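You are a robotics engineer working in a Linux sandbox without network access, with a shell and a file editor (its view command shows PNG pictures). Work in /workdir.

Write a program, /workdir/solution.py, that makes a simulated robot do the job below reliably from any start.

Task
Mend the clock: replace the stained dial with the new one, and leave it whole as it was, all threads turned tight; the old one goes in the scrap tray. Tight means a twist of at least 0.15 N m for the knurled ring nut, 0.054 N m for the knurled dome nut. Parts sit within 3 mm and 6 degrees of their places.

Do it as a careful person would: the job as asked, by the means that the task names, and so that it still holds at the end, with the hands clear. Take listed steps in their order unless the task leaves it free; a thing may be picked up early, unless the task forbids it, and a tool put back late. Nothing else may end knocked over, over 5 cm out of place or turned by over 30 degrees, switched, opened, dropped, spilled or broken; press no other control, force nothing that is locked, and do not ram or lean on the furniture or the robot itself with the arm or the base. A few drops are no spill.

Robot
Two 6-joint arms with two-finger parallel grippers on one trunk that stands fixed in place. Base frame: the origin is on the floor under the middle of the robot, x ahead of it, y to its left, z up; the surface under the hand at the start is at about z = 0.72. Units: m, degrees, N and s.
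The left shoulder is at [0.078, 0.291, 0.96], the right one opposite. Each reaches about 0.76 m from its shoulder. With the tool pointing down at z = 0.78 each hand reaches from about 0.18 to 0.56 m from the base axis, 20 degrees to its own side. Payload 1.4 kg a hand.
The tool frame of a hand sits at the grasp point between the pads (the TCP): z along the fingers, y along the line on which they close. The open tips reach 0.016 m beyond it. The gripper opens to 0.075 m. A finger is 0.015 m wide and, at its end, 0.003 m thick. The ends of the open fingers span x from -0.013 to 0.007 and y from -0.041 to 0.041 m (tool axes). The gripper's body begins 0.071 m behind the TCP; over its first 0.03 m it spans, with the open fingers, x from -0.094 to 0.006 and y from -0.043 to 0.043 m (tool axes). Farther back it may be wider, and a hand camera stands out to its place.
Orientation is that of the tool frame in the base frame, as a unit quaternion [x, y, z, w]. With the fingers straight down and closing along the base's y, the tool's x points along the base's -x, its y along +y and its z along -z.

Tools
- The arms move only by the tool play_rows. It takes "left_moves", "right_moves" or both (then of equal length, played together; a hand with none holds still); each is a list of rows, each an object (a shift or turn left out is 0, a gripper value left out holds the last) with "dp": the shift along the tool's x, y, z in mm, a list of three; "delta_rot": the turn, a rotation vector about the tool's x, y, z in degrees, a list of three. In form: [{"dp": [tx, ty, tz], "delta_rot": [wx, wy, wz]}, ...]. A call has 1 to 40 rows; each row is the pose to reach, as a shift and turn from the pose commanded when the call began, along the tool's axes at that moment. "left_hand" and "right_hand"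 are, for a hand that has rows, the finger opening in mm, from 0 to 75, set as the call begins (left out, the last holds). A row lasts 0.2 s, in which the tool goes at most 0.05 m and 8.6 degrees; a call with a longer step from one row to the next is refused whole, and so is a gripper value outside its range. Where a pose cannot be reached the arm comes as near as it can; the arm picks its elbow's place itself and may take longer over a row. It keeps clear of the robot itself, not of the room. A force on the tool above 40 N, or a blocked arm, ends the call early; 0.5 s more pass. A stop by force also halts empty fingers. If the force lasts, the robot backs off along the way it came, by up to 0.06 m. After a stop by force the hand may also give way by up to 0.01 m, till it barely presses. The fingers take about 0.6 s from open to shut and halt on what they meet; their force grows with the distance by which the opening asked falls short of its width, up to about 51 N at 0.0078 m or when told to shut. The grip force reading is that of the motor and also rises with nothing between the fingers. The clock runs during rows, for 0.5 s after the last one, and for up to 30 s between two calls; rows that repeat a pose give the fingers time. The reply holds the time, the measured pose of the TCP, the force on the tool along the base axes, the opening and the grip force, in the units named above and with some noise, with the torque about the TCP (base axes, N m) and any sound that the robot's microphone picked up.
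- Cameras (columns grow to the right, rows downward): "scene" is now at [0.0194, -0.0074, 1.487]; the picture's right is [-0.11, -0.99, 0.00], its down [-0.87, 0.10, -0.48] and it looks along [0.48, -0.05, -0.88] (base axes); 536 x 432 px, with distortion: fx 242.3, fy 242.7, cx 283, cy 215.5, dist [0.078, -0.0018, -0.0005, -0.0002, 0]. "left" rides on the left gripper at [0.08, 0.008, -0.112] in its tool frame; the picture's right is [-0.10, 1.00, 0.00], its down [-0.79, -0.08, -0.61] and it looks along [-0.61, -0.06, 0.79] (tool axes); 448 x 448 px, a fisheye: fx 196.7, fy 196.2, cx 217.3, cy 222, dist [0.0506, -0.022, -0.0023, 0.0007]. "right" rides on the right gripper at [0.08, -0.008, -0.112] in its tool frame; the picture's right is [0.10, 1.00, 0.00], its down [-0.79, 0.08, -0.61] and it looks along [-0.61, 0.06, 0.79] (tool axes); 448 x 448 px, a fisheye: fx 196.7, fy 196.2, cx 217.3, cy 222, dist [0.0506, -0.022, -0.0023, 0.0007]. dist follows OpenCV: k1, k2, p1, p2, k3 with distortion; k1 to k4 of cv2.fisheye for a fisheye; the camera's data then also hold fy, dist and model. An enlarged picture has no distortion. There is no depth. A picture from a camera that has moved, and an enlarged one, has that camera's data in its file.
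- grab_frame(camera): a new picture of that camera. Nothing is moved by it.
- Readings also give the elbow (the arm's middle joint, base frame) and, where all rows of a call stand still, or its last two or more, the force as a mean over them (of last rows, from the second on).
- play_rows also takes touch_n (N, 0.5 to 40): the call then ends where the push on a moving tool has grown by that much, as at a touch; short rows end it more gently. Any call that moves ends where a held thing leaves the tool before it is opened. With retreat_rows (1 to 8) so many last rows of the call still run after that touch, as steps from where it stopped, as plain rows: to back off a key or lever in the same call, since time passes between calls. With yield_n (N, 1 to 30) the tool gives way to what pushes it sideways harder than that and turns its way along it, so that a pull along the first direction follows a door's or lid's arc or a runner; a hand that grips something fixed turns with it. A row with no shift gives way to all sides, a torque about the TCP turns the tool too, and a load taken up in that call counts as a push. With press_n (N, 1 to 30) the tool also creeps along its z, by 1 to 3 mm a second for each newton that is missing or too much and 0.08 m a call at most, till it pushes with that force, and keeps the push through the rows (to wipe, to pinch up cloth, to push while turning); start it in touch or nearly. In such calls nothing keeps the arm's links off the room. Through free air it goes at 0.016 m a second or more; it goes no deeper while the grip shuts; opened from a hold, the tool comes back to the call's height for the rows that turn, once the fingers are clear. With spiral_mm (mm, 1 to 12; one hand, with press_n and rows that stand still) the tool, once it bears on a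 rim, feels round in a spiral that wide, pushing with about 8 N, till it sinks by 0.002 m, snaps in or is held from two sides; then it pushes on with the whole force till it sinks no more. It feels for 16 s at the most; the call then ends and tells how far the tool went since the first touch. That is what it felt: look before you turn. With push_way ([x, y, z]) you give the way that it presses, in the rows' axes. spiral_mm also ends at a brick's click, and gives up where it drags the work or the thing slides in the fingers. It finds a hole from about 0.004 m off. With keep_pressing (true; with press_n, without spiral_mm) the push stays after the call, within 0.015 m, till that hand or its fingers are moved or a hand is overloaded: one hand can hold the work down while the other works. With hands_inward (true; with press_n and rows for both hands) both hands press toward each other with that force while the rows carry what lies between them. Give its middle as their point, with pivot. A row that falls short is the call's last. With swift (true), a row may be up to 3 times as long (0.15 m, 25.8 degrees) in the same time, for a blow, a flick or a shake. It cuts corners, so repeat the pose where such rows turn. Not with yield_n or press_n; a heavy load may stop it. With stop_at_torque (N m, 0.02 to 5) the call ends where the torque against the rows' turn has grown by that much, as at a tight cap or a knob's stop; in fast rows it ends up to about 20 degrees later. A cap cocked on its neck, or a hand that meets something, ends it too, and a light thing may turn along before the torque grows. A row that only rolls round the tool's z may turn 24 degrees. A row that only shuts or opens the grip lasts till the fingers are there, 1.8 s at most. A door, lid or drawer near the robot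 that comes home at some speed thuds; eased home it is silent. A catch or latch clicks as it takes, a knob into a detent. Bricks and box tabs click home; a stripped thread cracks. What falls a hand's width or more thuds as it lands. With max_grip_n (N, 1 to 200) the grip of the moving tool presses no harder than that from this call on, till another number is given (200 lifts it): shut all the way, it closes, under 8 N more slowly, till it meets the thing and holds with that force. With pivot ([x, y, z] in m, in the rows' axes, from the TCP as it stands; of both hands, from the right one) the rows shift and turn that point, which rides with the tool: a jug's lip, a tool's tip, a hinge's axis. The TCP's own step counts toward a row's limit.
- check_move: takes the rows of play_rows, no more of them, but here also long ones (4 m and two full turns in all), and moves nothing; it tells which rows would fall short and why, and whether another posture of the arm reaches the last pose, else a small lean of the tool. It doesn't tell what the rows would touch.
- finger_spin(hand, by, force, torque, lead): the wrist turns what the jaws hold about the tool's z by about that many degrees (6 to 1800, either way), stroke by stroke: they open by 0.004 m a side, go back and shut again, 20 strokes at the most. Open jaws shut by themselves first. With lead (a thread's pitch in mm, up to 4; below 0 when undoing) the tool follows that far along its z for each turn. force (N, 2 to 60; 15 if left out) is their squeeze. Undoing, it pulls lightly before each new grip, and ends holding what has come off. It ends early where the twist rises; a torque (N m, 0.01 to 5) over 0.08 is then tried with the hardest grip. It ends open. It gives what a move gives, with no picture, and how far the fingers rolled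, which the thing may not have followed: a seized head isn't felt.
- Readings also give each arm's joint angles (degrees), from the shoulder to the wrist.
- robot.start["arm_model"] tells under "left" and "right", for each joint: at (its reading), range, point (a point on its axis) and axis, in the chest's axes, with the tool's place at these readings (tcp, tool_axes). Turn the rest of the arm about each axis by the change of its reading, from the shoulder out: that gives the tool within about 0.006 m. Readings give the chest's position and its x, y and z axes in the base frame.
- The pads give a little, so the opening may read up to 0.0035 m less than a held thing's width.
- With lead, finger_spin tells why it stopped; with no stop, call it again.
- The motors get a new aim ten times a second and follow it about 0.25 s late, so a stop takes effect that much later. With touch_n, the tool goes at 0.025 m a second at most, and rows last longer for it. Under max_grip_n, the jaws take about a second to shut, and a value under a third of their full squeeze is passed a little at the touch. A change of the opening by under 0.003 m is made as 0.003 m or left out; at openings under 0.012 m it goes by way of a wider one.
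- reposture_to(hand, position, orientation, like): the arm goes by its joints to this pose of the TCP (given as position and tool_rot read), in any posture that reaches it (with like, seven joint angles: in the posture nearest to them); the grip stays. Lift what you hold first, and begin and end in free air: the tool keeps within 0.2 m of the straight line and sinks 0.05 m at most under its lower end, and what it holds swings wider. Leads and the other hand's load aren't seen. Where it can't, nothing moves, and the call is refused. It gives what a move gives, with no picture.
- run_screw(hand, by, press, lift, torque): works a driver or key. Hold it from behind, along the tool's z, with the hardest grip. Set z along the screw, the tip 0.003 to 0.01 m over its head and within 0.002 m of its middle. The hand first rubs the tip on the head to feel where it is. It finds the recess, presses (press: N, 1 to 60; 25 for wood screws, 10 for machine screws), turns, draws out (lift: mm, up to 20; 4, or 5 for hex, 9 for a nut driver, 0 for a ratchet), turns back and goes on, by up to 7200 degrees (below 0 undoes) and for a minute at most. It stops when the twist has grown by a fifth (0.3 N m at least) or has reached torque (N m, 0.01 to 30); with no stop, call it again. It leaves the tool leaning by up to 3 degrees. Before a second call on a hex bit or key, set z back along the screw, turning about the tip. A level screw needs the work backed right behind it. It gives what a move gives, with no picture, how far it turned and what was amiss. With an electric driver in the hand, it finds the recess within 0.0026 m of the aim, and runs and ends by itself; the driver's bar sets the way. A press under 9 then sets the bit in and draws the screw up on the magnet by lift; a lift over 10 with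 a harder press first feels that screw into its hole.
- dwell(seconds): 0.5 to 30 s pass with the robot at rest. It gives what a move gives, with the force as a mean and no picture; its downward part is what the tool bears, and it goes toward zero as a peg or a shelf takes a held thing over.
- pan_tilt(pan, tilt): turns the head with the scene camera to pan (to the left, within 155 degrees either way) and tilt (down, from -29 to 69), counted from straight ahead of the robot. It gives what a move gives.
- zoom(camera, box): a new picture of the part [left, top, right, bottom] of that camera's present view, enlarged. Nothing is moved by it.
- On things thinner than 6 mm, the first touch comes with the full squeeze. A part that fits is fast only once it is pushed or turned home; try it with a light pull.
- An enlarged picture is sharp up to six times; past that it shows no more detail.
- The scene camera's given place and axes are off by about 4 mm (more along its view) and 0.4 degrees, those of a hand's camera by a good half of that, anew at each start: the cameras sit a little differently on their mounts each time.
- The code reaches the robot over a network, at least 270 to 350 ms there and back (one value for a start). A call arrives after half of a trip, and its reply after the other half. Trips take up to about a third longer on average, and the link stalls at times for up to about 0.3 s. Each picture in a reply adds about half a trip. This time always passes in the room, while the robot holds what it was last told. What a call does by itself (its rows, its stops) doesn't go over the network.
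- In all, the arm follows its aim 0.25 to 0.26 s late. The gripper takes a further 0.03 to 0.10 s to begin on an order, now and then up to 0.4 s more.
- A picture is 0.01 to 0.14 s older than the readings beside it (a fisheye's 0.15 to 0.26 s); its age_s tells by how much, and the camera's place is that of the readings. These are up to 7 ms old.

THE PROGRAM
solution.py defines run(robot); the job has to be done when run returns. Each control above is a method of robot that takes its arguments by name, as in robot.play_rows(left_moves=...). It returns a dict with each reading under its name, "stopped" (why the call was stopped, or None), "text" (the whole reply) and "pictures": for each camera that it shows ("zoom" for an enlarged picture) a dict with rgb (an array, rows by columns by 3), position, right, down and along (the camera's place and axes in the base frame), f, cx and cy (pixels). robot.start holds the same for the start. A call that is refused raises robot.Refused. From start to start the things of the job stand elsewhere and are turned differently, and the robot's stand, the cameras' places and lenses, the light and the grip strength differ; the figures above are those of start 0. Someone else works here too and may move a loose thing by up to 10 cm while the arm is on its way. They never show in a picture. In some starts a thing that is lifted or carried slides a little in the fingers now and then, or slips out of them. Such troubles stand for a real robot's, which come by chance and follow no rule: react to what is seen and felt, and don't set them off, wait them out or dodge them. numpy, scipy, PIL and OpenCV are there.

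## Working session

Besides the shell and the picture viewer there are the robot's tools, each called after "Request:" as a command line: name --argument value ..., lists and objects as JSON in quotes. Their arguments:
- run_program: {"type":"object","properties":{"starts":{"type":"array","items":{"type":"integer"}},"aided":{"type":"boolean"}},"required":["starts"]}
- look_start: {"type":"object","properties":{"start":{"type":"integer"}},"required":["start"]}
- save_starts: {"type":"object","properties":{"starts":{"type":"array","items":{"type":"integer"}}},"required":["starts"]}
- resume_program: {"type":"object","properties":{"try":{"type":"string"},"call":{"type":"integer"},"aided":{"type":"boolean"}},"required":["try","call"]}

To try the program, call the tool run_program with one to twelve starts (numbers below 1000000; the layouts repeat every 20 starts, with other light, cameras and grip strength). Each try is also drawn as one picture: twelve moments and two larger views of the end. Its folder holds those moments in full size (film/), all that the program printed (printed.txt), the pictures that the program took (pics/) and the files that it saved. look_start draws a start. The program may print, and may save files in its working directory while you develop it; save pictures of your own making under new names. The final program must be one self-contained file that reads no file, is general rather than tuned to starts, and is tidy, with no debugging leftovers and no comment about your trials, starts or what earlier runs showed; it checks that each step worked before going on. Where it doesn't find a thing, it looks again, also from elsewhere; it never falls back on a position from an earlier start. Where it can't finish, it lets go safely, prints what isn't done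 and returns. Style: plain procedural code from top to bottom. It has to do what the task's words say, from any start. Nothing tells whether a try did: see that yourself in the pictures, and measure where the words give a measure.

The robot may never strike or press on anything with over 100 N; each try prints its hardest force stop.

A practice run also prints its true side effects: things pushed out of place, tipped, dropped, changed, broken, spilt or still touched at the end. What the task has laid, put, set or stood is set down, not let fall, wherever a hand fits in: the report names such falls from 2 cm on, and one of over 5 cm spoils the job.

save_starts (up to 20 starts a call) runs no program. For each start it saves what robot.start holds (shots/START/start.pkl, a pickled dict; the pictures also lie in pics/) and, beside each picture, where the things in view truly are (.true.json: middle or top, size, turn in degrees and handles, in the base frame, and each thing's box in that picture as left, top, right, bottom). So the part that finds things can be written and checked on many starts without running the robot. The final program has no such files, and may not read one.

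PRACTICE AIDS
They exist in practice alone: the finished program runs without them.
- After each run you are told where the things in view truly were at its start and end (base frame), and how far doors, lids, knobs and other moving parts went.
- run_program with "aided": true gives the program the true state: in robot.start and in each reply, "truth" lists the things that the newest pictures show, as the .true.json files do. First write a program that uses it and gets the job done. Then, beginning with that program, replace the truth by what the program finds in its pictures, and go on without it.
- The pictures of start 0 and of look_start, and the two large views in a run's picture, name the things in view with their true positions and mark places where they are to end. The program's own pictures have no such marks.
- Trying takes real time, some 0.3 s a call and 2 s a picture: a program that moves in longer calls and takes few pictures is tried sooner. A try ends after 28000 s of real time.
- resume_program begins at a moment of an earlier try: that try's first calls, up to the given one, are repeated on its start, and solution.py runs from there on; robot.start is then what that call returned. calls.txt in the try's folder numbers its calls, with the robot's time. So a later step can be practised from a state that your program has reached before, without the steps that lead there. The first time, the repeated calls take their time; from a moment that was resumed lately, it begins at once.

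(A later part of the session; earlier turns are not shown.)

Request:
run_program --starts '[212,213,214,215,216,217,218,219,220,223,237,238]' --aided true

```text
start 212: the program ran to its end; ended at 1492 s after 673 calls; force stops 0; side effects: none; picture: runs/049_start212/film.png
truly, at the start (base frame, m): new dial middle [0.578, 0.222, 0.727], turned 133.0 degrees; knurled ring nut middle [0.42, -0.04, 0.757], turned -90.0 degrees; knurled dome nut middle [0.42, -0.04, 0.784], turned -90.0 degrees; stained dial middle [0.42, -0.04, 0.757], turned -90.0 degrees; scrap tray top [0.49, -0.3, 0.724], turned -90.0 degrees; onyx clock case middle [0.414, -0.04, 0.752], turned -90.0 degrees; scrap tray middle [0.49, -0.3, 0.734], turned -90.0 degrees; rose attar vial middle [0.41, 0.445, 0.75], turned -78.0 degrees
truly, at the end (base frame, m): new dial middle [0.421, -0.039, 0.757], turned -90.0 degrees; knurled ring nut middle [0.421, -0.04, 0.757], turned 8.0 degrees; hour hand middle [0.432, -0.04, 0.765], turned -94.0 degrees; minute hand middle [0.44, -0.039, 0.774], turned -89.0 degrees; knurled dome nut middle [0.421, -0.04, 0.784], turned 9.0 degrees; stained dial middle [0.501, -0.298, 0.731], turned -90.0 degrees; scrap tray top [0.49, -0.3, 0.724], turned -90.0 degrees; rose attar vial middle [0.41, 0.445, 0.75], turned -78.0 degrees; khus attar vial middle [0.36, 0.525, 0.75], turned -55.0 degrees; round gem middle [0.42, -0.51, 0.726], turned -90.0 degrees; drop gem middle [0.348, -0.579, 0.726], turned 60.0 degrees; small round gem middle [0.42, -0.58, 0.726], turned -90.0 degrees; scrap tray middle [0.49, -0.3, 0.734], turned -90.0 degrees; jasmine attar vial middle [0.49, 0.525, 0.75], turned -110.0 degrees; square gem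 middle [0.49, -0.58, 0.726], turned -110.0 degrees; attar gift stand middle [0.44, 0.705, 0.732], turned -90.0 degrees
right 0 (-78, 144)
The ring nut took 0.32 N m beyond the wrist's friction; 0.15 are asked.
The dome nut took 0.10 N m beyond the wrist's friction; 0.054 are asked.
ALL DONE

start 213: the program ran to its end; ended at 1521 s after 695 calls; force stops 0; side effects: none; picture: runs/049_start213/film.png
truly, at the start (base frame, m): new dial middle [0.459, 0.29, 0.727], turned 125.0 degrees; knurled ring nut middle [0.42, -0.04, 0.757], turned -90.0 degrees; hour hand middle [0.432, -0.04, 0.765], turned -90.0 degrees; minute hand middle [0.439, -0.04, 0.774], turned -90.0 degrees; knurled dome nut middle [0.42, -0.04, 0.784], turned -90.0 degrees; stained dial middle [0.42, -0.04, 0.757], turned -90.0 degrees; scrap tray top [0.49, -0.3, 0.724], turned -90.0 degrees; onyx clock case middle [0.414, -0.04, 0.752], turned -90.0 degrees; scrap tray middle [0.49, -0.3, 0.734], turned -90.0 degrees; rose attar vial middle [0.41, 0.445, 0.75], turned -78.0 degrees; khus attar vial middle [0.36, 0.525, 0.75], turned -55.0 degrees; jasmine attar vial middle [0.49, 0.525, 0.75], turned -110.0 degrees
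truly, at the end (base frame, m): new dial middle [0.421, -0.039, 0.757], turned -89.0 degrees; knurled ring nut middle [0.421, -0.039, 0.757], turned 11.0 degrees; hour hand middle [0.432, -0.039, 0.765], turned -90.0 degrees; minute hand middle [0.44, -0.039, 0.774], turned -89.0 degrees; knurled dome nut middle [0.421, -0.039, 0.784], turned 14.0 degrees; stained dial middle [0.5, -0.298, 0.731], turned 180.0 degrees; scrap tray top [0.49, -0.3, 0.724], turned -90.0 degrees; rose attar vial middle [0.41, 0.445, 0.75], turned -78.0 degrees; khus attar vial middle [0.36, 0.525, 0.75], turned -55.0 degrees; round gem middle [0.42, -0.51, 0.726], turned -90.0 degrees; drop gem middle [0.348, -0.579, 0.726], turned 60.0 degrees; small round gem middle [0.42, -0.58, 0.726], turned -90.0 degrees; scrap tray middle [0.49, -0.3, 0.734], turned -90.0 degrees; jasmine attar vial middle [0.49, 0.525, 0.75], turned -110.0 degrees; square gem middle [0.49, -0.58, 0.726], turned -110.0 degrees; attar gift stand middle [0.44, 0.705, 0.732], turned -90.0 degrees
right 0 (-78, 144)
Mishap: the dial is out of sight.
The ring nut took 0.25 N m beyond the wrist's friction; 0.15 are asked.
The dome nut took 0.17 N m beyond the wrist's friction; 0.054 are asked.
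ALL DONE

start 214: the program ran to its end; ended at 1434 s after 606 calls; force stops 0; side effects: none; picture: runs/049_start214/film.png
truly, at the start (base frame, m): new dial middle [0.615, 0.016, 0.727], turned -5.0 degrees; stained dial middle [0.47, -0.14, 0.757], turned -90.0 degrees; scrap tray top [0.54, -0.4, 0.724], turned -90.0 degrees; onyx clock case middle [0.464, -0.14, 0.752], turned -90.0 degrees; scrap tray middle [0.54, -0.4, 0.734], turned -90.0 degrees; rose attar vial middle [0.46, 0.345, 0.75], turned -78.0 degrees; round gem middle [0.47, -0.61, 0.726], turned -90.0 degrees
truly, at the end (base frame, m): new dial middle [0.469, -0.141, 0.757], turned -90.0 degrees; knurled ring nut middle [0.469, -0.141, 0.757], turned -60.0 degrees; hour hand middle [0.48, -0.14, 0.765], turned -89.0 degrees; minute hand middle [0.488, -0.141, 0.774], turned -89.0 degrees; knurled dome nut middle [0.469, -0.141, 0.784], turned -58.0 degrees; stained dial middle [0.55, -0.398, 0.731], turned -89.0 degrees; scrap tray top [0.54, -0.4, 0.724], turned -90.0 degrees; khus attar vial middle [0.41, 0.425, 0.75], turned -55.0 degrees; rose attar vial middle [0.46, 0.345, 0.75], turned -78.0 degrees; jasmine attar vial middle [0.54, 0.425, 0.75], turned -110.0 degrees; scrap tray middle [0.54, -0.4, 0.734], turned -90.0 degrees; round gem middle [0.47, -0.61, 0.726], turned -90.0 degrees; attar gift stand middle [0.49, 0.605, 0.732], turned -90.0 degrees; drop gem middle [0.398, -0.679, 0.726], turned 60.0 degrees; onyx clock case middle [0.463, -0.141, 0.752], turned -90.0 degrees; small round gem middle [0.47, -0.68, 0.726], turned -90.0 degrees
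right 0 (-84, 132)
The ring nut took 0.29 N m beyond the wrist's friction; 0.15 are asked.
The dome nut took 0.18 N m beyond the wrist's friction; 0.054 are asked.
ALL DONE

start 215: the program ran to its end; ended at 1465 s after 654 calls; force stops 0; side effects: none; picture: runs/049_start215/film.png
truly, at the start (base frame, m): new dial middle [0.518, 0.187, 0.727], turned 176.0 degrees; knurled ring nut middle [0.42, -0.04, 0.757], turned -90.0 degrees; minute hand middle [0.439, -0.04, 0.774], turned -90.0 degrees; knurled dome nut middle [0.42, -0.04, 0.784], turned -90.0 degrees; stained dial middle [0.42, -0.04, 0.757], turned -90.0 degrees; scrap tray top [0.49, -0.3, 0.724], turned -90.0 degrees; onyx clock case middle [0.414, -0.04, 0.752], turned -90.0 degrees; scrap tray middle [0.49, -0.3, 0.734], turned -90.0 degrees
truly, at the end (base frame, m): new dial middle [0.42, -0.039, 0.757], turned -88.0 degrees; knurled ring nut middle [0.42, -0.04, 0.757], turned -61.0 degrees; hour hand middle [0.431, -0.039, 0.765], turned -87.0 degrees; minute hand middle [0.439, -0.039, 0.774], turned -87.0 degrees; knurled dome nut middle [0.42, -0.04, 0.784], turned -50.0 degrees; stained dial middle [0.502, -0.301, 0.731], turned 180.0 degrees; scrap tray top [0.49, -0.3, 0.724], turned -90.0 degrees; rose attar vial middle [0.41, 0.445, 0.75], turned -78.0 degrees; khus attar vial middle [0.36, 0.525, 0.75], turned -55.0 degrees; round gem middle [0.42, -0.51, 0.726], turned -90.0 degrees; drop gem middle [0.348, -0.579, 0.726], turned 60.0 degrees; scrap tray middle [0.49, -0.3, 0.734], turned -90.0 degrees; jasmine attar vial middle [0.49, 0.525, 0.75], turned -110.0 degrees; square gem middle [0.49, -0.58, 0.726], turned -110.0 degrees; attar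 gift stand middle [0.44, 0.705, 0.732], turned -90.0 degrees; onyx clock case middle [0.414, -0.04, 0.752], turned -90.0 degrees
right 0 (-72, 144)
The ring nut took 0.28 N m beyond the wrist's friction; 0.15 are asked.
The dome nut took 0.11 N m beyond the wrist's friction; 0.054 are asked.
ALL DONE

start 216: the program ran to its end; ended at 1333 s after 565 calls; force stops 0; side effects: none; picture: runs/049_start216/film.png
truly, at the start (base frame, m): new dial middle [0.425, 0.152, 0.727], turned 112.0 degrees; knurled ring nut middle [0.37, -0.09, 0.757], turned -90.0 degrees; knurled dome nut middle [0.37, -0.09, 0.784], turned -90.0 degrees; stained dial middle [0.37, -0.09, 0.757], turned -90.0 degrees; scrap tray top [0.44, -0.35, 0.724], turned -90.0 degrees; onyx clock case middle [0.364, -0.09, 0.752], turned -90.0 degrees; scrap tray middle [0.44, -0.35, 0.734], turned -90.0 degrees; rose attar vial middle [0.36, 0.395, 0.75], turned -78.0 degrees; leaflet middle [0.65, 0.008, 0.853], turned -98.0 degrees
truly, at the end (base frame, m): new dial middle [0.369, -0.09, 0.757], turned -89.0 degrees; knurled ring nut middle [0.369, -0.091, 0.757], turned -52.0 degrees; hour hand middle [0.381, -0.09, 0.765], turned -88.0 degrees; minute hand middle [0.389, -0.09, 0.774], turned -89.0 degrees; knurled dome nut middle [0.369, -0.091, 0.784], turned -51.0 degrees; stained dial middle [0.45, -0.345, 0.731], turned 1.0 degrees; scrap tray top [0.44, -0.35, 0.724], turned -90.0 degrees; khus attar vial middle [0.31, 0.475, 0.75], turned -55.0 degrees; rose attar vial middle [0.36, 0.395, 0.75], turned -78.0 degrees; jasmine attar vial middle [0.44, 0.475, 0.75], turned -110.0 degrees; scrap tray middle [0.44, -0.35, 0.734], turned -90.0 degrees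; round gem middle [0.37, -0.56, 0.726], turned -90.0 degrees; drop gem middle [0.298, -0.629, 0.726], turned 60.0 degrees; small round gem middle [0.37, -0.63, 0.726], turned -90.0 degrees; attar gift stand middle [0.39, 0.655, 0.732], turned -90.0 degrees; square gem middle [0.44, -0.63, 0.726], turned -110.0 degrees
right 0 (-72, 144)
The ring nut took 0.27 N m beyond the wrist's friction; 0.15 are asked.
The dome nut took 0.13 N m beyond the wrist's friction; 0.054 are asked.
ALL DONE

start 217: the program ran to its end; ended at 1559 s after 691 calls; force stops 0; side effects: none; picture: runs/049_start217/film.png
truly, at the start (base frame, m): new dial middle [0.553, 0.216, 0.727], turned 87.0 degrees; knurled ring nut middle [0.47, 0.06, 0.757], turned -90.0 degrees; knurled dome nut middle [0.47, 0.06, 0.784], turned -90.0 degrees; stained dial middle [0.47, 0.06, 0.757], turned -90.0 degrees; scrap tray top [0.54, -0.2, 0.724], turned -90.0 degrees; onyx clock case middle [0.464, 0.06, 0.752], turned -90.0 degrees; scrap tray middle [0.54, -0.2, 0.734], turned -90.0 degrees
truly, at the end (base frame, m): new dial middle [0.469, 0.063, 0.757], turned -90.0 degrees; knurled ring nut middle [0.469, 0.063, 0.757], turned -55.0 degrees; hour hand middle [0.48, 0.063, 0.765], turned -90.0 degrees; minute hand middle [0.488, 0.063, 0.774], turned -90.0 degrees; knurled dome nut middle [0.469, 0.063, 0.784], turned -50.0 degrees; stained dial middle [0.548, -0.194, 0.731], turned -90.0 degrees; scrap tray top [0.54, -0.2, 0.724], turned -90.0 degrees; drop gem middle [0.398, -0.479, 0.726], turned 60.0 degrees; round gem middle [0.47, -0.41, 0.726], turned -90.0 degrees; small round gem middle [0.47, -0.48, 0.726], turned -90.0 degrees; rose attar vial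 middle [0.46, 0.545, 0.75], turned -78.0 degrees; khus attar vial middle [0.41, 0.625, 0.75], turned -55.0 degrees; square gem middle [0.54, -0.48, 0.726], turned -110.0 degrees; scrap tray middle [0.54, -0.2, 0.734], turned -90.0 degrees; jasmine attar vial middle [0.54, 0.625, 0.75], turned -110.0 degrees; necklace setting block middle [0.47, -0.68, 0.736], turned -90.0 degrees
left 4 (-138, 78)
The ring nut took 0.31 N m beyond the wrist's friction; 0.15 are asked.
The dome nut took 0.17 N m beyond the wrist's friction; 0.054 are asked.
ALL DONE

start 218: the program ran to its end; ended at 1409 s after 653 calls; force stops 0; side effects: none; picture: runs/049_start218/film.png
truly, at the start (base frame, m): new dial middle [0.375, 0.163, 0.727], turned -31.0 degrees; knurled ring nut middle [0.47, -0.04, 0.757], turned -90.0 degrees; stained dial middle [0.47, -0.04, 0.757], turned -90.0 degrees; scrap tray top [0.54, -0.3, 0.724], turned -90.0 degrees; onyx clock case middle [0.464, -0.04, 0.752], turned -90.0 degrees; scrap tray middle [0.54, -0.3, 0.734], turned -90.0 degrees; round gem middle [0.47, -0.51, 0.726], turned -90.0 degrees
truly, at the end (base frame, m): new dial middle [0.471, -0.04, 0.757], turned -91.0 degrees; knurled ring nut middle [0.471, -0.04, 0.757], turned -53.0 degrees; hour hand middle [0.482, -0.04, 0.765], turned -90.0 degrees; minute hand middle [0.49, -0.04, 0.774], turned -90.0 degrees; knurled dome nut middle [0.471, -0.04, 0.784], turned -50.0 degrees; stained dial middle [0.551, -0.299, 0.731], turned -90.0 degrees; scrap tray top [0.54, -0.3, 0.724], turned -90.0 degrees; khus attar vial middle [0.41, 0.525, 0.75], turned -55.0 degrees; rose attar vial middle [0.46, 0.445, 0.75], turned -78.0 degrees; drop gem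 middle [0.398, -0.579, 0.726], turned 60.0 degrees; round gem middle [0.47, -0.51, 0.726], turned -90.0 degrees; small round gem middle [0.47, -0.58, 0.726], turned -90.0 degrees; scrap tray middle [0.54, -0.3, 0.734], turned -90.0 degrees; jasmine attar vial middle [0.54, 0.525, 0.75], turned -110.0 degrees; square gem middle [0.54, -0.58, 0.726], turned -110.0 degrees; attar gift stand middle [0.49, 0.705, 0.732], turned -90.0 degrees
right 2 (-78, 138)
The ring nut took 0.24 N m beyond the wrist's friction; 0.15 are asked.
The dome nut took 0.09 N m beyond the wrist's friction; 0.054 are asked.
ALL DONE

start 219: the program ran to its end; ended at 1269 s after 525 calls; force stops 0; side effects: none; picture: runs/049_start219/film.png
truly, at the start (base frame, m): new dial middle [0.38, 0.078, 0.727], turned -151.0 degrees; knurled ring nut middle [0.32, -0.14, 0.757], turned -90.0 degrees; hour hand middle [0.332, -0.14, 0.765], turned -90.0 degrees; minute hand middle [0.339, -0.14, 0.774], turned -90.0 degrees; knurled dome nut middle [0.32, -0.14, 0.784], turned -90.0 degrees; stained dial middle [0.32, -0.14, 0.757], turned -90.0 degrees; scrap tray top [0.39, -0.4, 0.724], turned -90.0 degrees; onyx clock case middle [0.314, -0.14, 0.752], turned -90.0 degrees; scrap tray middle [0.39, -0.4, 0.734], turned -90.0 degrees; round gem middle [0.32, -0.61, 0.726], turned -90.0 degrees; rose attar vial middle [0.31, 0.345, 0.75], turned -78.0 degrees; small round gem middle [0.32, -0.68, 0.726], turned -90.0 degrees; drop gem middle [0.248, -0.679, 0.726], turned 60.0 degrees; square gem middle [0.39, -0.68, 0.726], turned -110.0 degrees; leaflet middle [0.661, -0.154, 0.853], turned -96.0 degrees
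truly, at the end (base frame, m): new dial middle [0.319, -0.139, 0.757], turned -89.0 degrees; knurled ring nut middle [0.319, -0.14, 0.757], turned 65.0 degrees; hour hand middle [0.33, -0.139, 0.765], turned -88.0 degrees; minute hand middle [0.338, -0.139, 0.774], turned -87.0 degrees; knurled dome nut middle [0.319, -0.14, 0.784], turned 69.0 degrees; stained dial middle [0.402, -0.397, 0.731], turned -90.0 degrees; scrap tray top [0.39, -0.4, 0.724], turned -90.0 degrees; khus attar vial middle [0.26, 0.425, 0.75], turned -55.0 degrees; rose attar vial middle [0.31, 0.345, 0.75], turned -78.0 degrees; jasmine attar vial middle [0.39, 0.425, 0.75], turned -110.0 degrees; scrap tray middle [0.39, -0.4, 0.734], turned -90.0 degrees; round gem middle [0.32, -0.61, 0.726], turned -90.0 degrees; attar gift stand middle [0.34, 0.605, 0.732], turned -90.0 degrees; onyx clock case middle [0.313, -0.14, 0.752], turned -90.0 degrees; drop gem middle [0.248, -0.679, 0.726], turned 60.0 degrees; small round gem middle [0.32, -0.68, 0.726], turned -90.0 degrees
right 0 (-84, 144)
The ring nut took 0.26 N m beyond the wrist's friction; 0.15 are asked.
The dome nut took 0.15 N m beyond the wrist's friction; 0.054 are asked.
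ALL DONE

start 220: the program ran to its end; ended at 1681 s after 833 calls; force stops 0; side effects: none; picture: runs/049_start220/film.png
truly, at the start (base frame, m): new dial middle [0.619, 0.126, 0.727], turned -58.0 degrees; knurled ring nut middle [0.481, 0.028, 0.757], turned -135.0 degrees; knurled dome nut middle [0.481, 0.028, 0.784], turned -135.0 degrees; stained dial middle [0.481, 0.028, 0.757], turned -135.0 degrees; scrap tray top [0.346, -0.205, 0.724], turned -135.0 degrees; scrap tray middle [0.346, -0.205, 0.734], turned -135.0 degrees; onyx clock case middle [0.477, 0.032, 0.752], turned -135.0 degrees; round gem middle [0.148, -0.304, 0.726], turned -135.0 degrees; square gem middle [0.148, -0.403, 0.726], turned -155.0 degrees
truly, at the end (base frame, m): new dial middle [0.478, 0.031, 0.757], turned -135.0 degrees; knurled ring nut middle [0.477, 0.031, 0.757], turned -2.0 degrees; hour hand middle [0.485, 0.023, 0.765], turned -134.0 degrees; minute hand middle [0.491, 0.018, 0.774], turned -135.0 degrees; knurled dome nut middle [0.477, 0.031, 0.784], turned 17.0 degrees; stained dial middle [0.352, -0.204, 0.731], turned 135.0 degrees; scrap tray top [0.346, -0.205, 0.724], turned -135.0 degrees; square gem middle [0.148, -0.403, 0.726], turned -155.0 degrees; round gem middle [0.148, -0.304, 0.726], turned -135.0 degrees; scrap tray middle [0.346, -0.205, 0.734], turned -135.0 degrees; leaflet middle [0.204, -0.742, 0.853], turned -135.0 degrees; necklace setting block middle [-0.043, -0.495, 0.736], turned -135.0 degrees
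left 10 (-60, 90)
The ring nut took 0.26 N m beyond the wrist's friction; 0.15 are asked.
Mishap: the minute hand is not where it was.
The dome nut took 0.14 N m beyond the wrist's friction; 0.054 are asked.
ALL DONE

start 223: the program ran to its end; ended at 1449 s after 658 calls; force stops 0; side effects: none; picture: runs/049_start223/film.png
truly, at the start (base frame, m): new dial middle [0.397, 0.371, 0.727], turned -177.0 degrees; stained dial middle [0.47, 0.06, 0.757], turned -90.0 degrees; scrap tray top [0.54, -0.2, 0.724], turned -90.0 degrees; onyx clock case middle [0.464, 0.06, 0.752], turned -90.0 degrees; scrap tray middle [0.54, -0.2, 0.734], turned -90.0 degrees; round gem middle [0.47, -0.41, 0.726], turned -90.0 degrees; drop gem middle [0.398, -0.479, 0.726], turned 60.0 degrees
truly, at the end (base frame, m): new dial middle [0.471, 0.06, 0.757], turned -89.0 degrees; knurled ring nut middle [0.47, 0.06, 0.757], turned -53.0 degrees; hour hand middle [0.482, 0.06, 0.765], turned -89.0 degrees; minute hand middle [0.489, 0.06, 0.774], turned -90.0 degrees; knurled dome nut middle [0.47, 0.06, 0.784], turned -62.0 degrees; stained dial middle [0.544, -0.194, 0.731], turned -90.0 degrees; scrap tray top [0.54, -0.2, 0.724], turned -90.0 degrees; drop gem middle [0.398, -0.479, 0.726], turned 60.0 degrees; round gem middle [0.47, -0.41, 0.726], turned -90.0 degrees; small round gem middle [0.47, -0.48, 0.726], turned -90.0 degrees; rose attar vial middle [0.46, 0.545, 0.75], turned -78.0 degrees; khus attar vial middle [0.41, 0.625, 0.75], turned -55.0 degrees; square gem middle [0.54, -0.48, 0.726], turned -110.0 degrees; necklace setting block middle [0.47, -0.68, 0.736], turned -90.0 degrees; scrap tray middle [0.54, -0.2, 0.734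], turned -90.0 degrees; jasmine attar vial middle [0.54, 0.625, 0.75], turned -110.0 degrees
left 0 (-138, 78)
Mishap: the dial is out of sight.
The ring nut took 0.27 N m beyond the wrist's friction; 0.15 are asked.
The dome nut took 0.11 N m beyond the wrist's friction; 0.054 are asked.
ALL DONE

start 237: the program ran to its end; ended at 1353 s after 576 calls; force stops 0; side effects: none; picture: runs/049_start237/film.png
truly, at the start (base frame, m): new dial middle [0.553, 0.216, 0.727], turned 87.0 degrees; knurled ring nut middle [0.47, 0.06, 0.757], turned -90.0 degrees; knurled dome nut middle [0.47, 0.06, 0.784], turned -90.0 degrees; stained dial middle [0.47, 0.06, 0.757], turned -90.0 degrees; scrap tray top [0.54, -0.2, 0.724], turned -90.0 degrees; onyx clock case middle [0.464, 0.06, 0.752], turned -90.0 degrees; scrap tray middle [0.54, -0.2, 0.734], turned -90.0 degrees; round gem middle [0.47, -0.41, 0.726], turned -90.0 degrees; drop gem middle [0.398, -0.479, 0.726], turned 60.0 degrees; small round gem middle [0.47, -0.48, 0.726], turned -90.0 degrees
truly, at the end (base frame, m): new dial middle [0.47, 0.061, 0.757], turned -90.0 degrees; knurled ring nut middle [0.47, 0.061, 0.757], turned -54.0 degrees; hour hand middle [0.481, 0.061, 0.765], turned -91.0 degrees; minute hand middle [0.489, 0.061, 0.774], turned -91.0 degrees; knurled dome nut middle [0.47, 0.061, 0.784], turned -69.0 degrees; stained dial middle [0.544, -0.196, 0.731], turned -90.0 degrees; scrap tray top [0.54, -0.2, 0.724], turned -90.0 degrees; drop gem middle [0.398, -0.479, 0.726], turned 60.0 degrees; round gem middle [0.47, -0.41, 0.726], turned -90.0 degrees; small round gem middle [0.47, -0.48, 0.726], turned -90.0 degrees; rose attar vial middle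 [0.46, 0.545, 0.75], turned -78.0 degrees; khus attar vial middle [0.41, 0.625, 0.75], turned -55.0 degrees; square gem middle [0.54, -0.48, 0.726], turned -110.0 degrees; necklace setting block middle [0.47, -0.68, 0.736], turned -90.0 degrees; scrap tray middle [0.54, -0.2, 0.734], turned -90.0 degrees; jasmine attar vial middle [0.54, 0.625, 0.75], turned -110.0 degrees
left 4 (-138, 78)
The ring nut took 0.24 N m beyond the wrist's friction; 0.15 are asked.
The dome nut took 0.21 N m beyond the wrist's friction; 0.054 are asked.
ALL DONE

start 238: the program ran to its end; ended at 1402 s after 639 calls; force stops 0; side effects: none; picture: runs/049_start238/film.png
truly, at the start (base frame, m): new dial middle [0.375, 0.163, 0.727], turned -31.0 degrees; knurled ring nut middle [0.47, -0.04, 0.757], turned -90.0 degrees; knurled dome nut middle [0.47, -0.04, 0.784], turned -90.0 degrees; stained dial middle [0.47, -0.04, 0.757], turned -90.0 degrees; scrap tray top [0.54, -0.3, 0.724], turned -90.0 degrees; onyx clock case middle [0.464, -0.04, 0.752], turned -90.0 degrees; scrap tray middle [0.54, -0.3, 0.734], turned -90.0 degrees; rose attar vial middle [0.46, 0.445, 0.75], turned -78.0 degrees; round gem middle [0.47, -0.51, 0.726], turned -90.0 degrees
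truly, at the end (base frame, m): new dial middle [0.465, -0.043, 0.757], turned -91.0 degrees; knurled ring nut middle [0.465, -0.043, 0.757], turned -55.0 degrees; hour hand middle [0.476, -0.043, 0.765], turned -90.0 degrees; minute hand middle [0.484, -0.043, 0.774], turned -91.0 degrees; knurled dome nut middle [0.465, -0.043, 0.784], turned -54.0 degrees; stained dial middle [0.55, -0.3, 0.731], turned -90.0 degrees; scrap tray top [0.54, -0.3, 0.724], turned -90.0 degrees; khus attar vial middle [0.41, 0.525, 0.75], turned -55.0 degrees; rose attar vial middle [0.46, 0.445, 0.75], turned -78.0 degrees; drop gem middle [0.398, -0.579, 0.726], turned 60.0 degrees; round gem middle [0.47, -0.51, 0.726], turned -90.0 degrees; small round gem middle [0.47, -0.58, 0.726], turned -90.0 degrees; scrap tray middle [0.54, -0.3, 0.734], turned -90.0 degrees; jasmine attar vial middle [0.54, 0.525, 0.75], turned -110.0 degrees; square gem middle [0.54, -0.58, 0.726], turned -110.0 degrees; attar gift stand middle [0.49, 0.705, 0.732], turned -90.0 degrees
right 2 (-78, 138)
The ring nut took 0.29 N m beyond the wrist's friction; 0.15 are asked.
The dome nut took 0.16 N m beyond the wrist's friction; 0.054 are asked.
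ALL DONE
```

```bash
cd /workdir; sed -n '/## put the hour hand back/,/## put the minute/p' runs/049_start212/dbg.txt | grep -v "^home\|look n" | cut -c1-210; for s in 049_start213 049_start223 049_start220; do echo == $s; grep -B5 -A7 MISHAP runs/$s/dbg.txt | grep -v ticks | cut -c1-150; done
```

```text
## put the hour hand back
grip hour hand 0.00 right 2 0 True
grip hour hand 0.00 right 2 0 True
   see hour hand n435 0.85 [ 0.67 -0.87] 0.0
   see hour hand n438 0.86 [-0.48 -1.33] 0.0
land n440 t1002 [192.9 -67.2 -35.1] tilt [0.2 1.7] gap 33.3 F [-1.3, 0.1, 6.5] T 0.02 lag6 1.2 7
   see hour hand n442 0.80 [-0.09  1.07] -0.0
landed n442 t1004 [194.1 -67.1 -32.8] tilt [0.3 0.9] gap 33.3 F [-2.5, 0.7, 3.8] T 0.03 lag6 0.5 [0.364, -0.227] yaw -88.0 tilt 0 z 0.72 2.7 3.6
land n445 t1010 [190.5 -71.  -33. ] tilt [0.  1.8] gap 33.3 F [-1.5, -1.1, 8.4] T 0.02 lag6 1.3 7
   see hour hand n447 0.84 [0.07 0.04] -0.0
landed n447 t1012 [190.8 -61.9 -30.5] tilt [-0.3  2.8] gap 33.3 F [-1.8, -0.5, 0.6] T 0.04 lag6 0.7 [0.364, -0.227] yaw -88.0 tilt 0 z 0.72 7.9 0.3
land n450 t1017 [189.2 -73.1 -33. ] tilt [-0.2  2. ] gap 33.3 F [-0.7, -0.7, 7.3] T 0.02 lag6 1.4 7
   see hour hand n452 0.77 [-0.57 -0.03] 0.0
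landed n452 t1019 [190.1 -67.6 -31.8] tilt [-0.3  2.4] gap 33.3 F [-1.7, 1.0, -0.6] T 0.01 lag6 0.9 [0.364, -0.227] yaw -88.0 tilt 0 z 0.72 2.2 0.0
fetched n454 t1025 [190.6 -64.7 -12.6] tilt [-0.4  2.2] gap 14.9 F [-0.7, -0.9, -2.4] T 0.02 lag6 1.8 [0.367, -0.227] yaw -89.0 tilt 0 z 0.738
   see hour hand n458 0.78 [-0.04 -0.93] -2.5
   on shaft n464 [ 0.06  0.21 23.  ]
lower n465 t1041 [-0.3  3.1 17.6] tilt [0.1 2. ] gap 14.9 F [0.3, -0.3, 1.8] T 0.04 lag6 0.3 0 4 0 [-0.1 -0.1  9.4] [0.433, -0.04] yaw -89.0 tilt 1 z 0.768
lower n466 t1042 [-0.4  2.6 11. ] tilt [0. 2.] gap 14.9 F [1.3, 0.0, 1.9] T 0.01 lag6 0.3 0 4 0 [-0.3 -0.5  2.7] [0.432, -0.04] yaw -89.0 tilt 1 z 0.762
lower n467 t1044 [-0.6  2.7 10.7] tilt [0. 2.] gap 14.9 F [1.5, 0.0, 3.6] T 0.02 lag6 0.3 0 4 0 [-0.4 -0.5  2.4] [0.432, -0.04] yaw -89.0 tilt 1 z 0.762
lower n468 t1046 [ 1.4  4.2 10.3] tilt [0.  1.5] gap 14.9 F [-3.1, -0.7, 4.6] T 0.02 lag6 0.0 1 6 1 [1.6 1.  2.1] [0.432, -0.04] yaw -89.0 tilt 2 z 0.762
lower n469 t1048 [-1.3  2.2 10.9] tilt [-0.2  2.6] gap 14.9 F [2.7, 0.8, 5.1] T 0.09 lag6 0.7 2 7 1 [-1.2 -1.   2.5] [0.432, -0.039] yaw -90.0 tilt 1 z 0.762
lower n470 t1051 [ 1.5  3.9 10.5] tilt [0.5 0.7] gap 14.9 F [-5.4, -3.0, 2.7] T 0.01 lag6 0.0 3 8 0 [1.6 0.7 2.3] [0.432, -0.039] yaw -89.0 tilt 3 z 0.761
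lowered n471 t1052 [-0.8  3.  11. ] tilt [-0.2  1.8] gap 14.9 F [3.6, 1.4, 2.2] T 0.03 lag6 0.9 [-0.7 -0.2  2.7] [0.432, -0.039] yaw -89.0 tilt 1 z 0.762
   on shaft n472 [-0.17 -0.81 10.66]
press n473 t1055 [-0.4  2.2  9.4] tilt [0.1 1.7] gap 14.9 F [-0.2, -0.1, 10.5] T 0.01 lag6 -0.2 8 [0.432, -0.039] yaw -89.0 tilt 1 z 0.762
press n474 t1057 [-0.1  2.2  8.6] tilt [0.1 1.7] gap 14.9 F [-0.3, 0.6, 13.8] T 0.04 lag6 -0.2 13 [0.432, -0.039] yaw -89.0 tilt 1 z 0.761
press n475 t1060 [0.2 2.1 5.3] tilt [0.3 1.4] gap 14.9 F [2.6, 0.3, 20.0] T 0.03 lag6 -0.1 18 [0.432, -0.04] yaw -92.0 tilt 0 z 0.762
press n476 t1062 [-0.2  1.5  4. ] tilt [0.4 1.2] gap 14.9 F [-1.2, -1.6, 24.8] T 0.02 lag6 -0.2 23 [0.432, -0.04] yaw -93.0 tilt 0 z 0.762
press n477 t1064 [ 0.9 -0.3  2.1] tilt [0.6 0.9] gap 14.9 F [1.4, 0.6, 30.1] T 0.02 lag6 -0.2 28 [0.432, -0.04] yaw -93.0 tilt 0 z 0.762
press n487 t1082 [ 0.2  4.5 11. ] tilt [0.1 2.2] gap 14.5 F [0.3, 1.3, 9.2] T 0.01 lag6 0.1 8 [0.432, -0.04] yaw -93.0 tilt 0 z 0.762
press n488 t1084 [ 0.3  4.2 10. ] tilt [0.2 2.2] gap 14.5 F [-1.1, -1.9, 15.4] T 0.07 lag6 0.2 13 [0.432, -0.04] yaw -94.0 tilt 0 z 0.762
   [489 play_rows] ['heard: snap']
press n489 t1087 [0.3 4.4 8.1] tilt [0.1 2.3] gap 14.5 F [0.6, 1.8, 19.9] T 0.05 lag6 0.2 18 [0.432, -0.04] yaw -94.0 tilt 0 z 0.761
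pushed n493 t1094 [ 1.1  0.5 37.4] tilt [0.1 2. ] gap 24.8 F [-0.2, 0.1, -1.2] T 0.04 lag6 0.3 [0.432, -0.04] yaw -94.0 tilt 0 z 0.761
   see hour hand n494 0.66 [ 0.11 -0.14] -3.5
== checkpoint 10 call 494
## put the minute hand back
== 049_start213
   case n284 0.99 [ 0.17  0.22 -0.    0.    0.    0.  ]
   dial n285 border -0.01 stains 0.02 [454.64 294.45 723.87] tilt 0.3
stopover inf 1.7763568394002505e-15
   look n287 [ 1.06  2.35 -0.48] [-0.18 -0.53  0.01]
MISHAP 290 the dial is out of sight
   case n298 0.99 [0.18 0.25 0.   0.   0.   0.  ]
   dial n299 border -0.02 stains 0.02 [507.73 249.6  723.31] tilt 0.3
stopover inf 1.7763568394002505e-15
   look n301 [-0.33  0.13 -0.73] [ 0.17  0.03 -0.1 ]
   look n303 [ 0.49 -0.44  0.01] [0.01 0.03 0.01]
   look n305 [0.21 0.04 0.03] [ 0.03 -0.01  0.02]
== 049_start223
   case n290 0.99 [0.17 0.17 0.   0.   0.   0.  ]
   dial n291 border -0.01 stains 0.04 [396.13 379.9  724.34] tilt 0.5
carry 2.886579864025407e-15 left [-0.05  0.    0.  ] [ 0.  0. -1.]
   look n293 [ 7.3  -3.55 -2.51] [-0.91 -0.82 -0.33]
MISHAP 296 the dial is out of sight
   case n304 0.99 [0.17 0.16 0.   0.   0.   0.  ]
   dial n305 border -0.02 stains 0.04 [449.22 362.19 724.61] tilt 0.5
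carry 2.886579864025407e-15 left [-0.05  0.    0.  ] [ 0.  0. -1.]
   look n307 [ 1.03  0.29 -0.1 ] [ 0.   -0.1  -0.04]
   look n309 [-0.32  0.13 -0.36] [0.02 0.06 0.01]
   look n311 [-0.03 -0.02 -0.59] [0.04 0.07 0.01]
== 049_start220
## put the minute hand back
grip minute hand 0.00 left 14 0 True
grip minute hand 0.00 left 14 0 True
   see minute hand n644 0.86 [2.01 0.24] 0.0
   see minute hand n647 0.26 [  4.82 -10.16] -8.0
MISHAP 647 the minute hand is not where it was
   dial n655 border 0.28 stains 0.00 [478.11  31.11 752.81] tilt 0.2
   tile minute hand n658 0.46 [494.  17. 753.]
   tile minute hand n659 0.66 [429. 273. 720.]
   tile minute hand n660 0.20 [658. -13. 720.]
   tile minute hand n661 0.67 [385.  23. 720.]
   tile minute hand n662 0.71 [471. -59. 720.]
```

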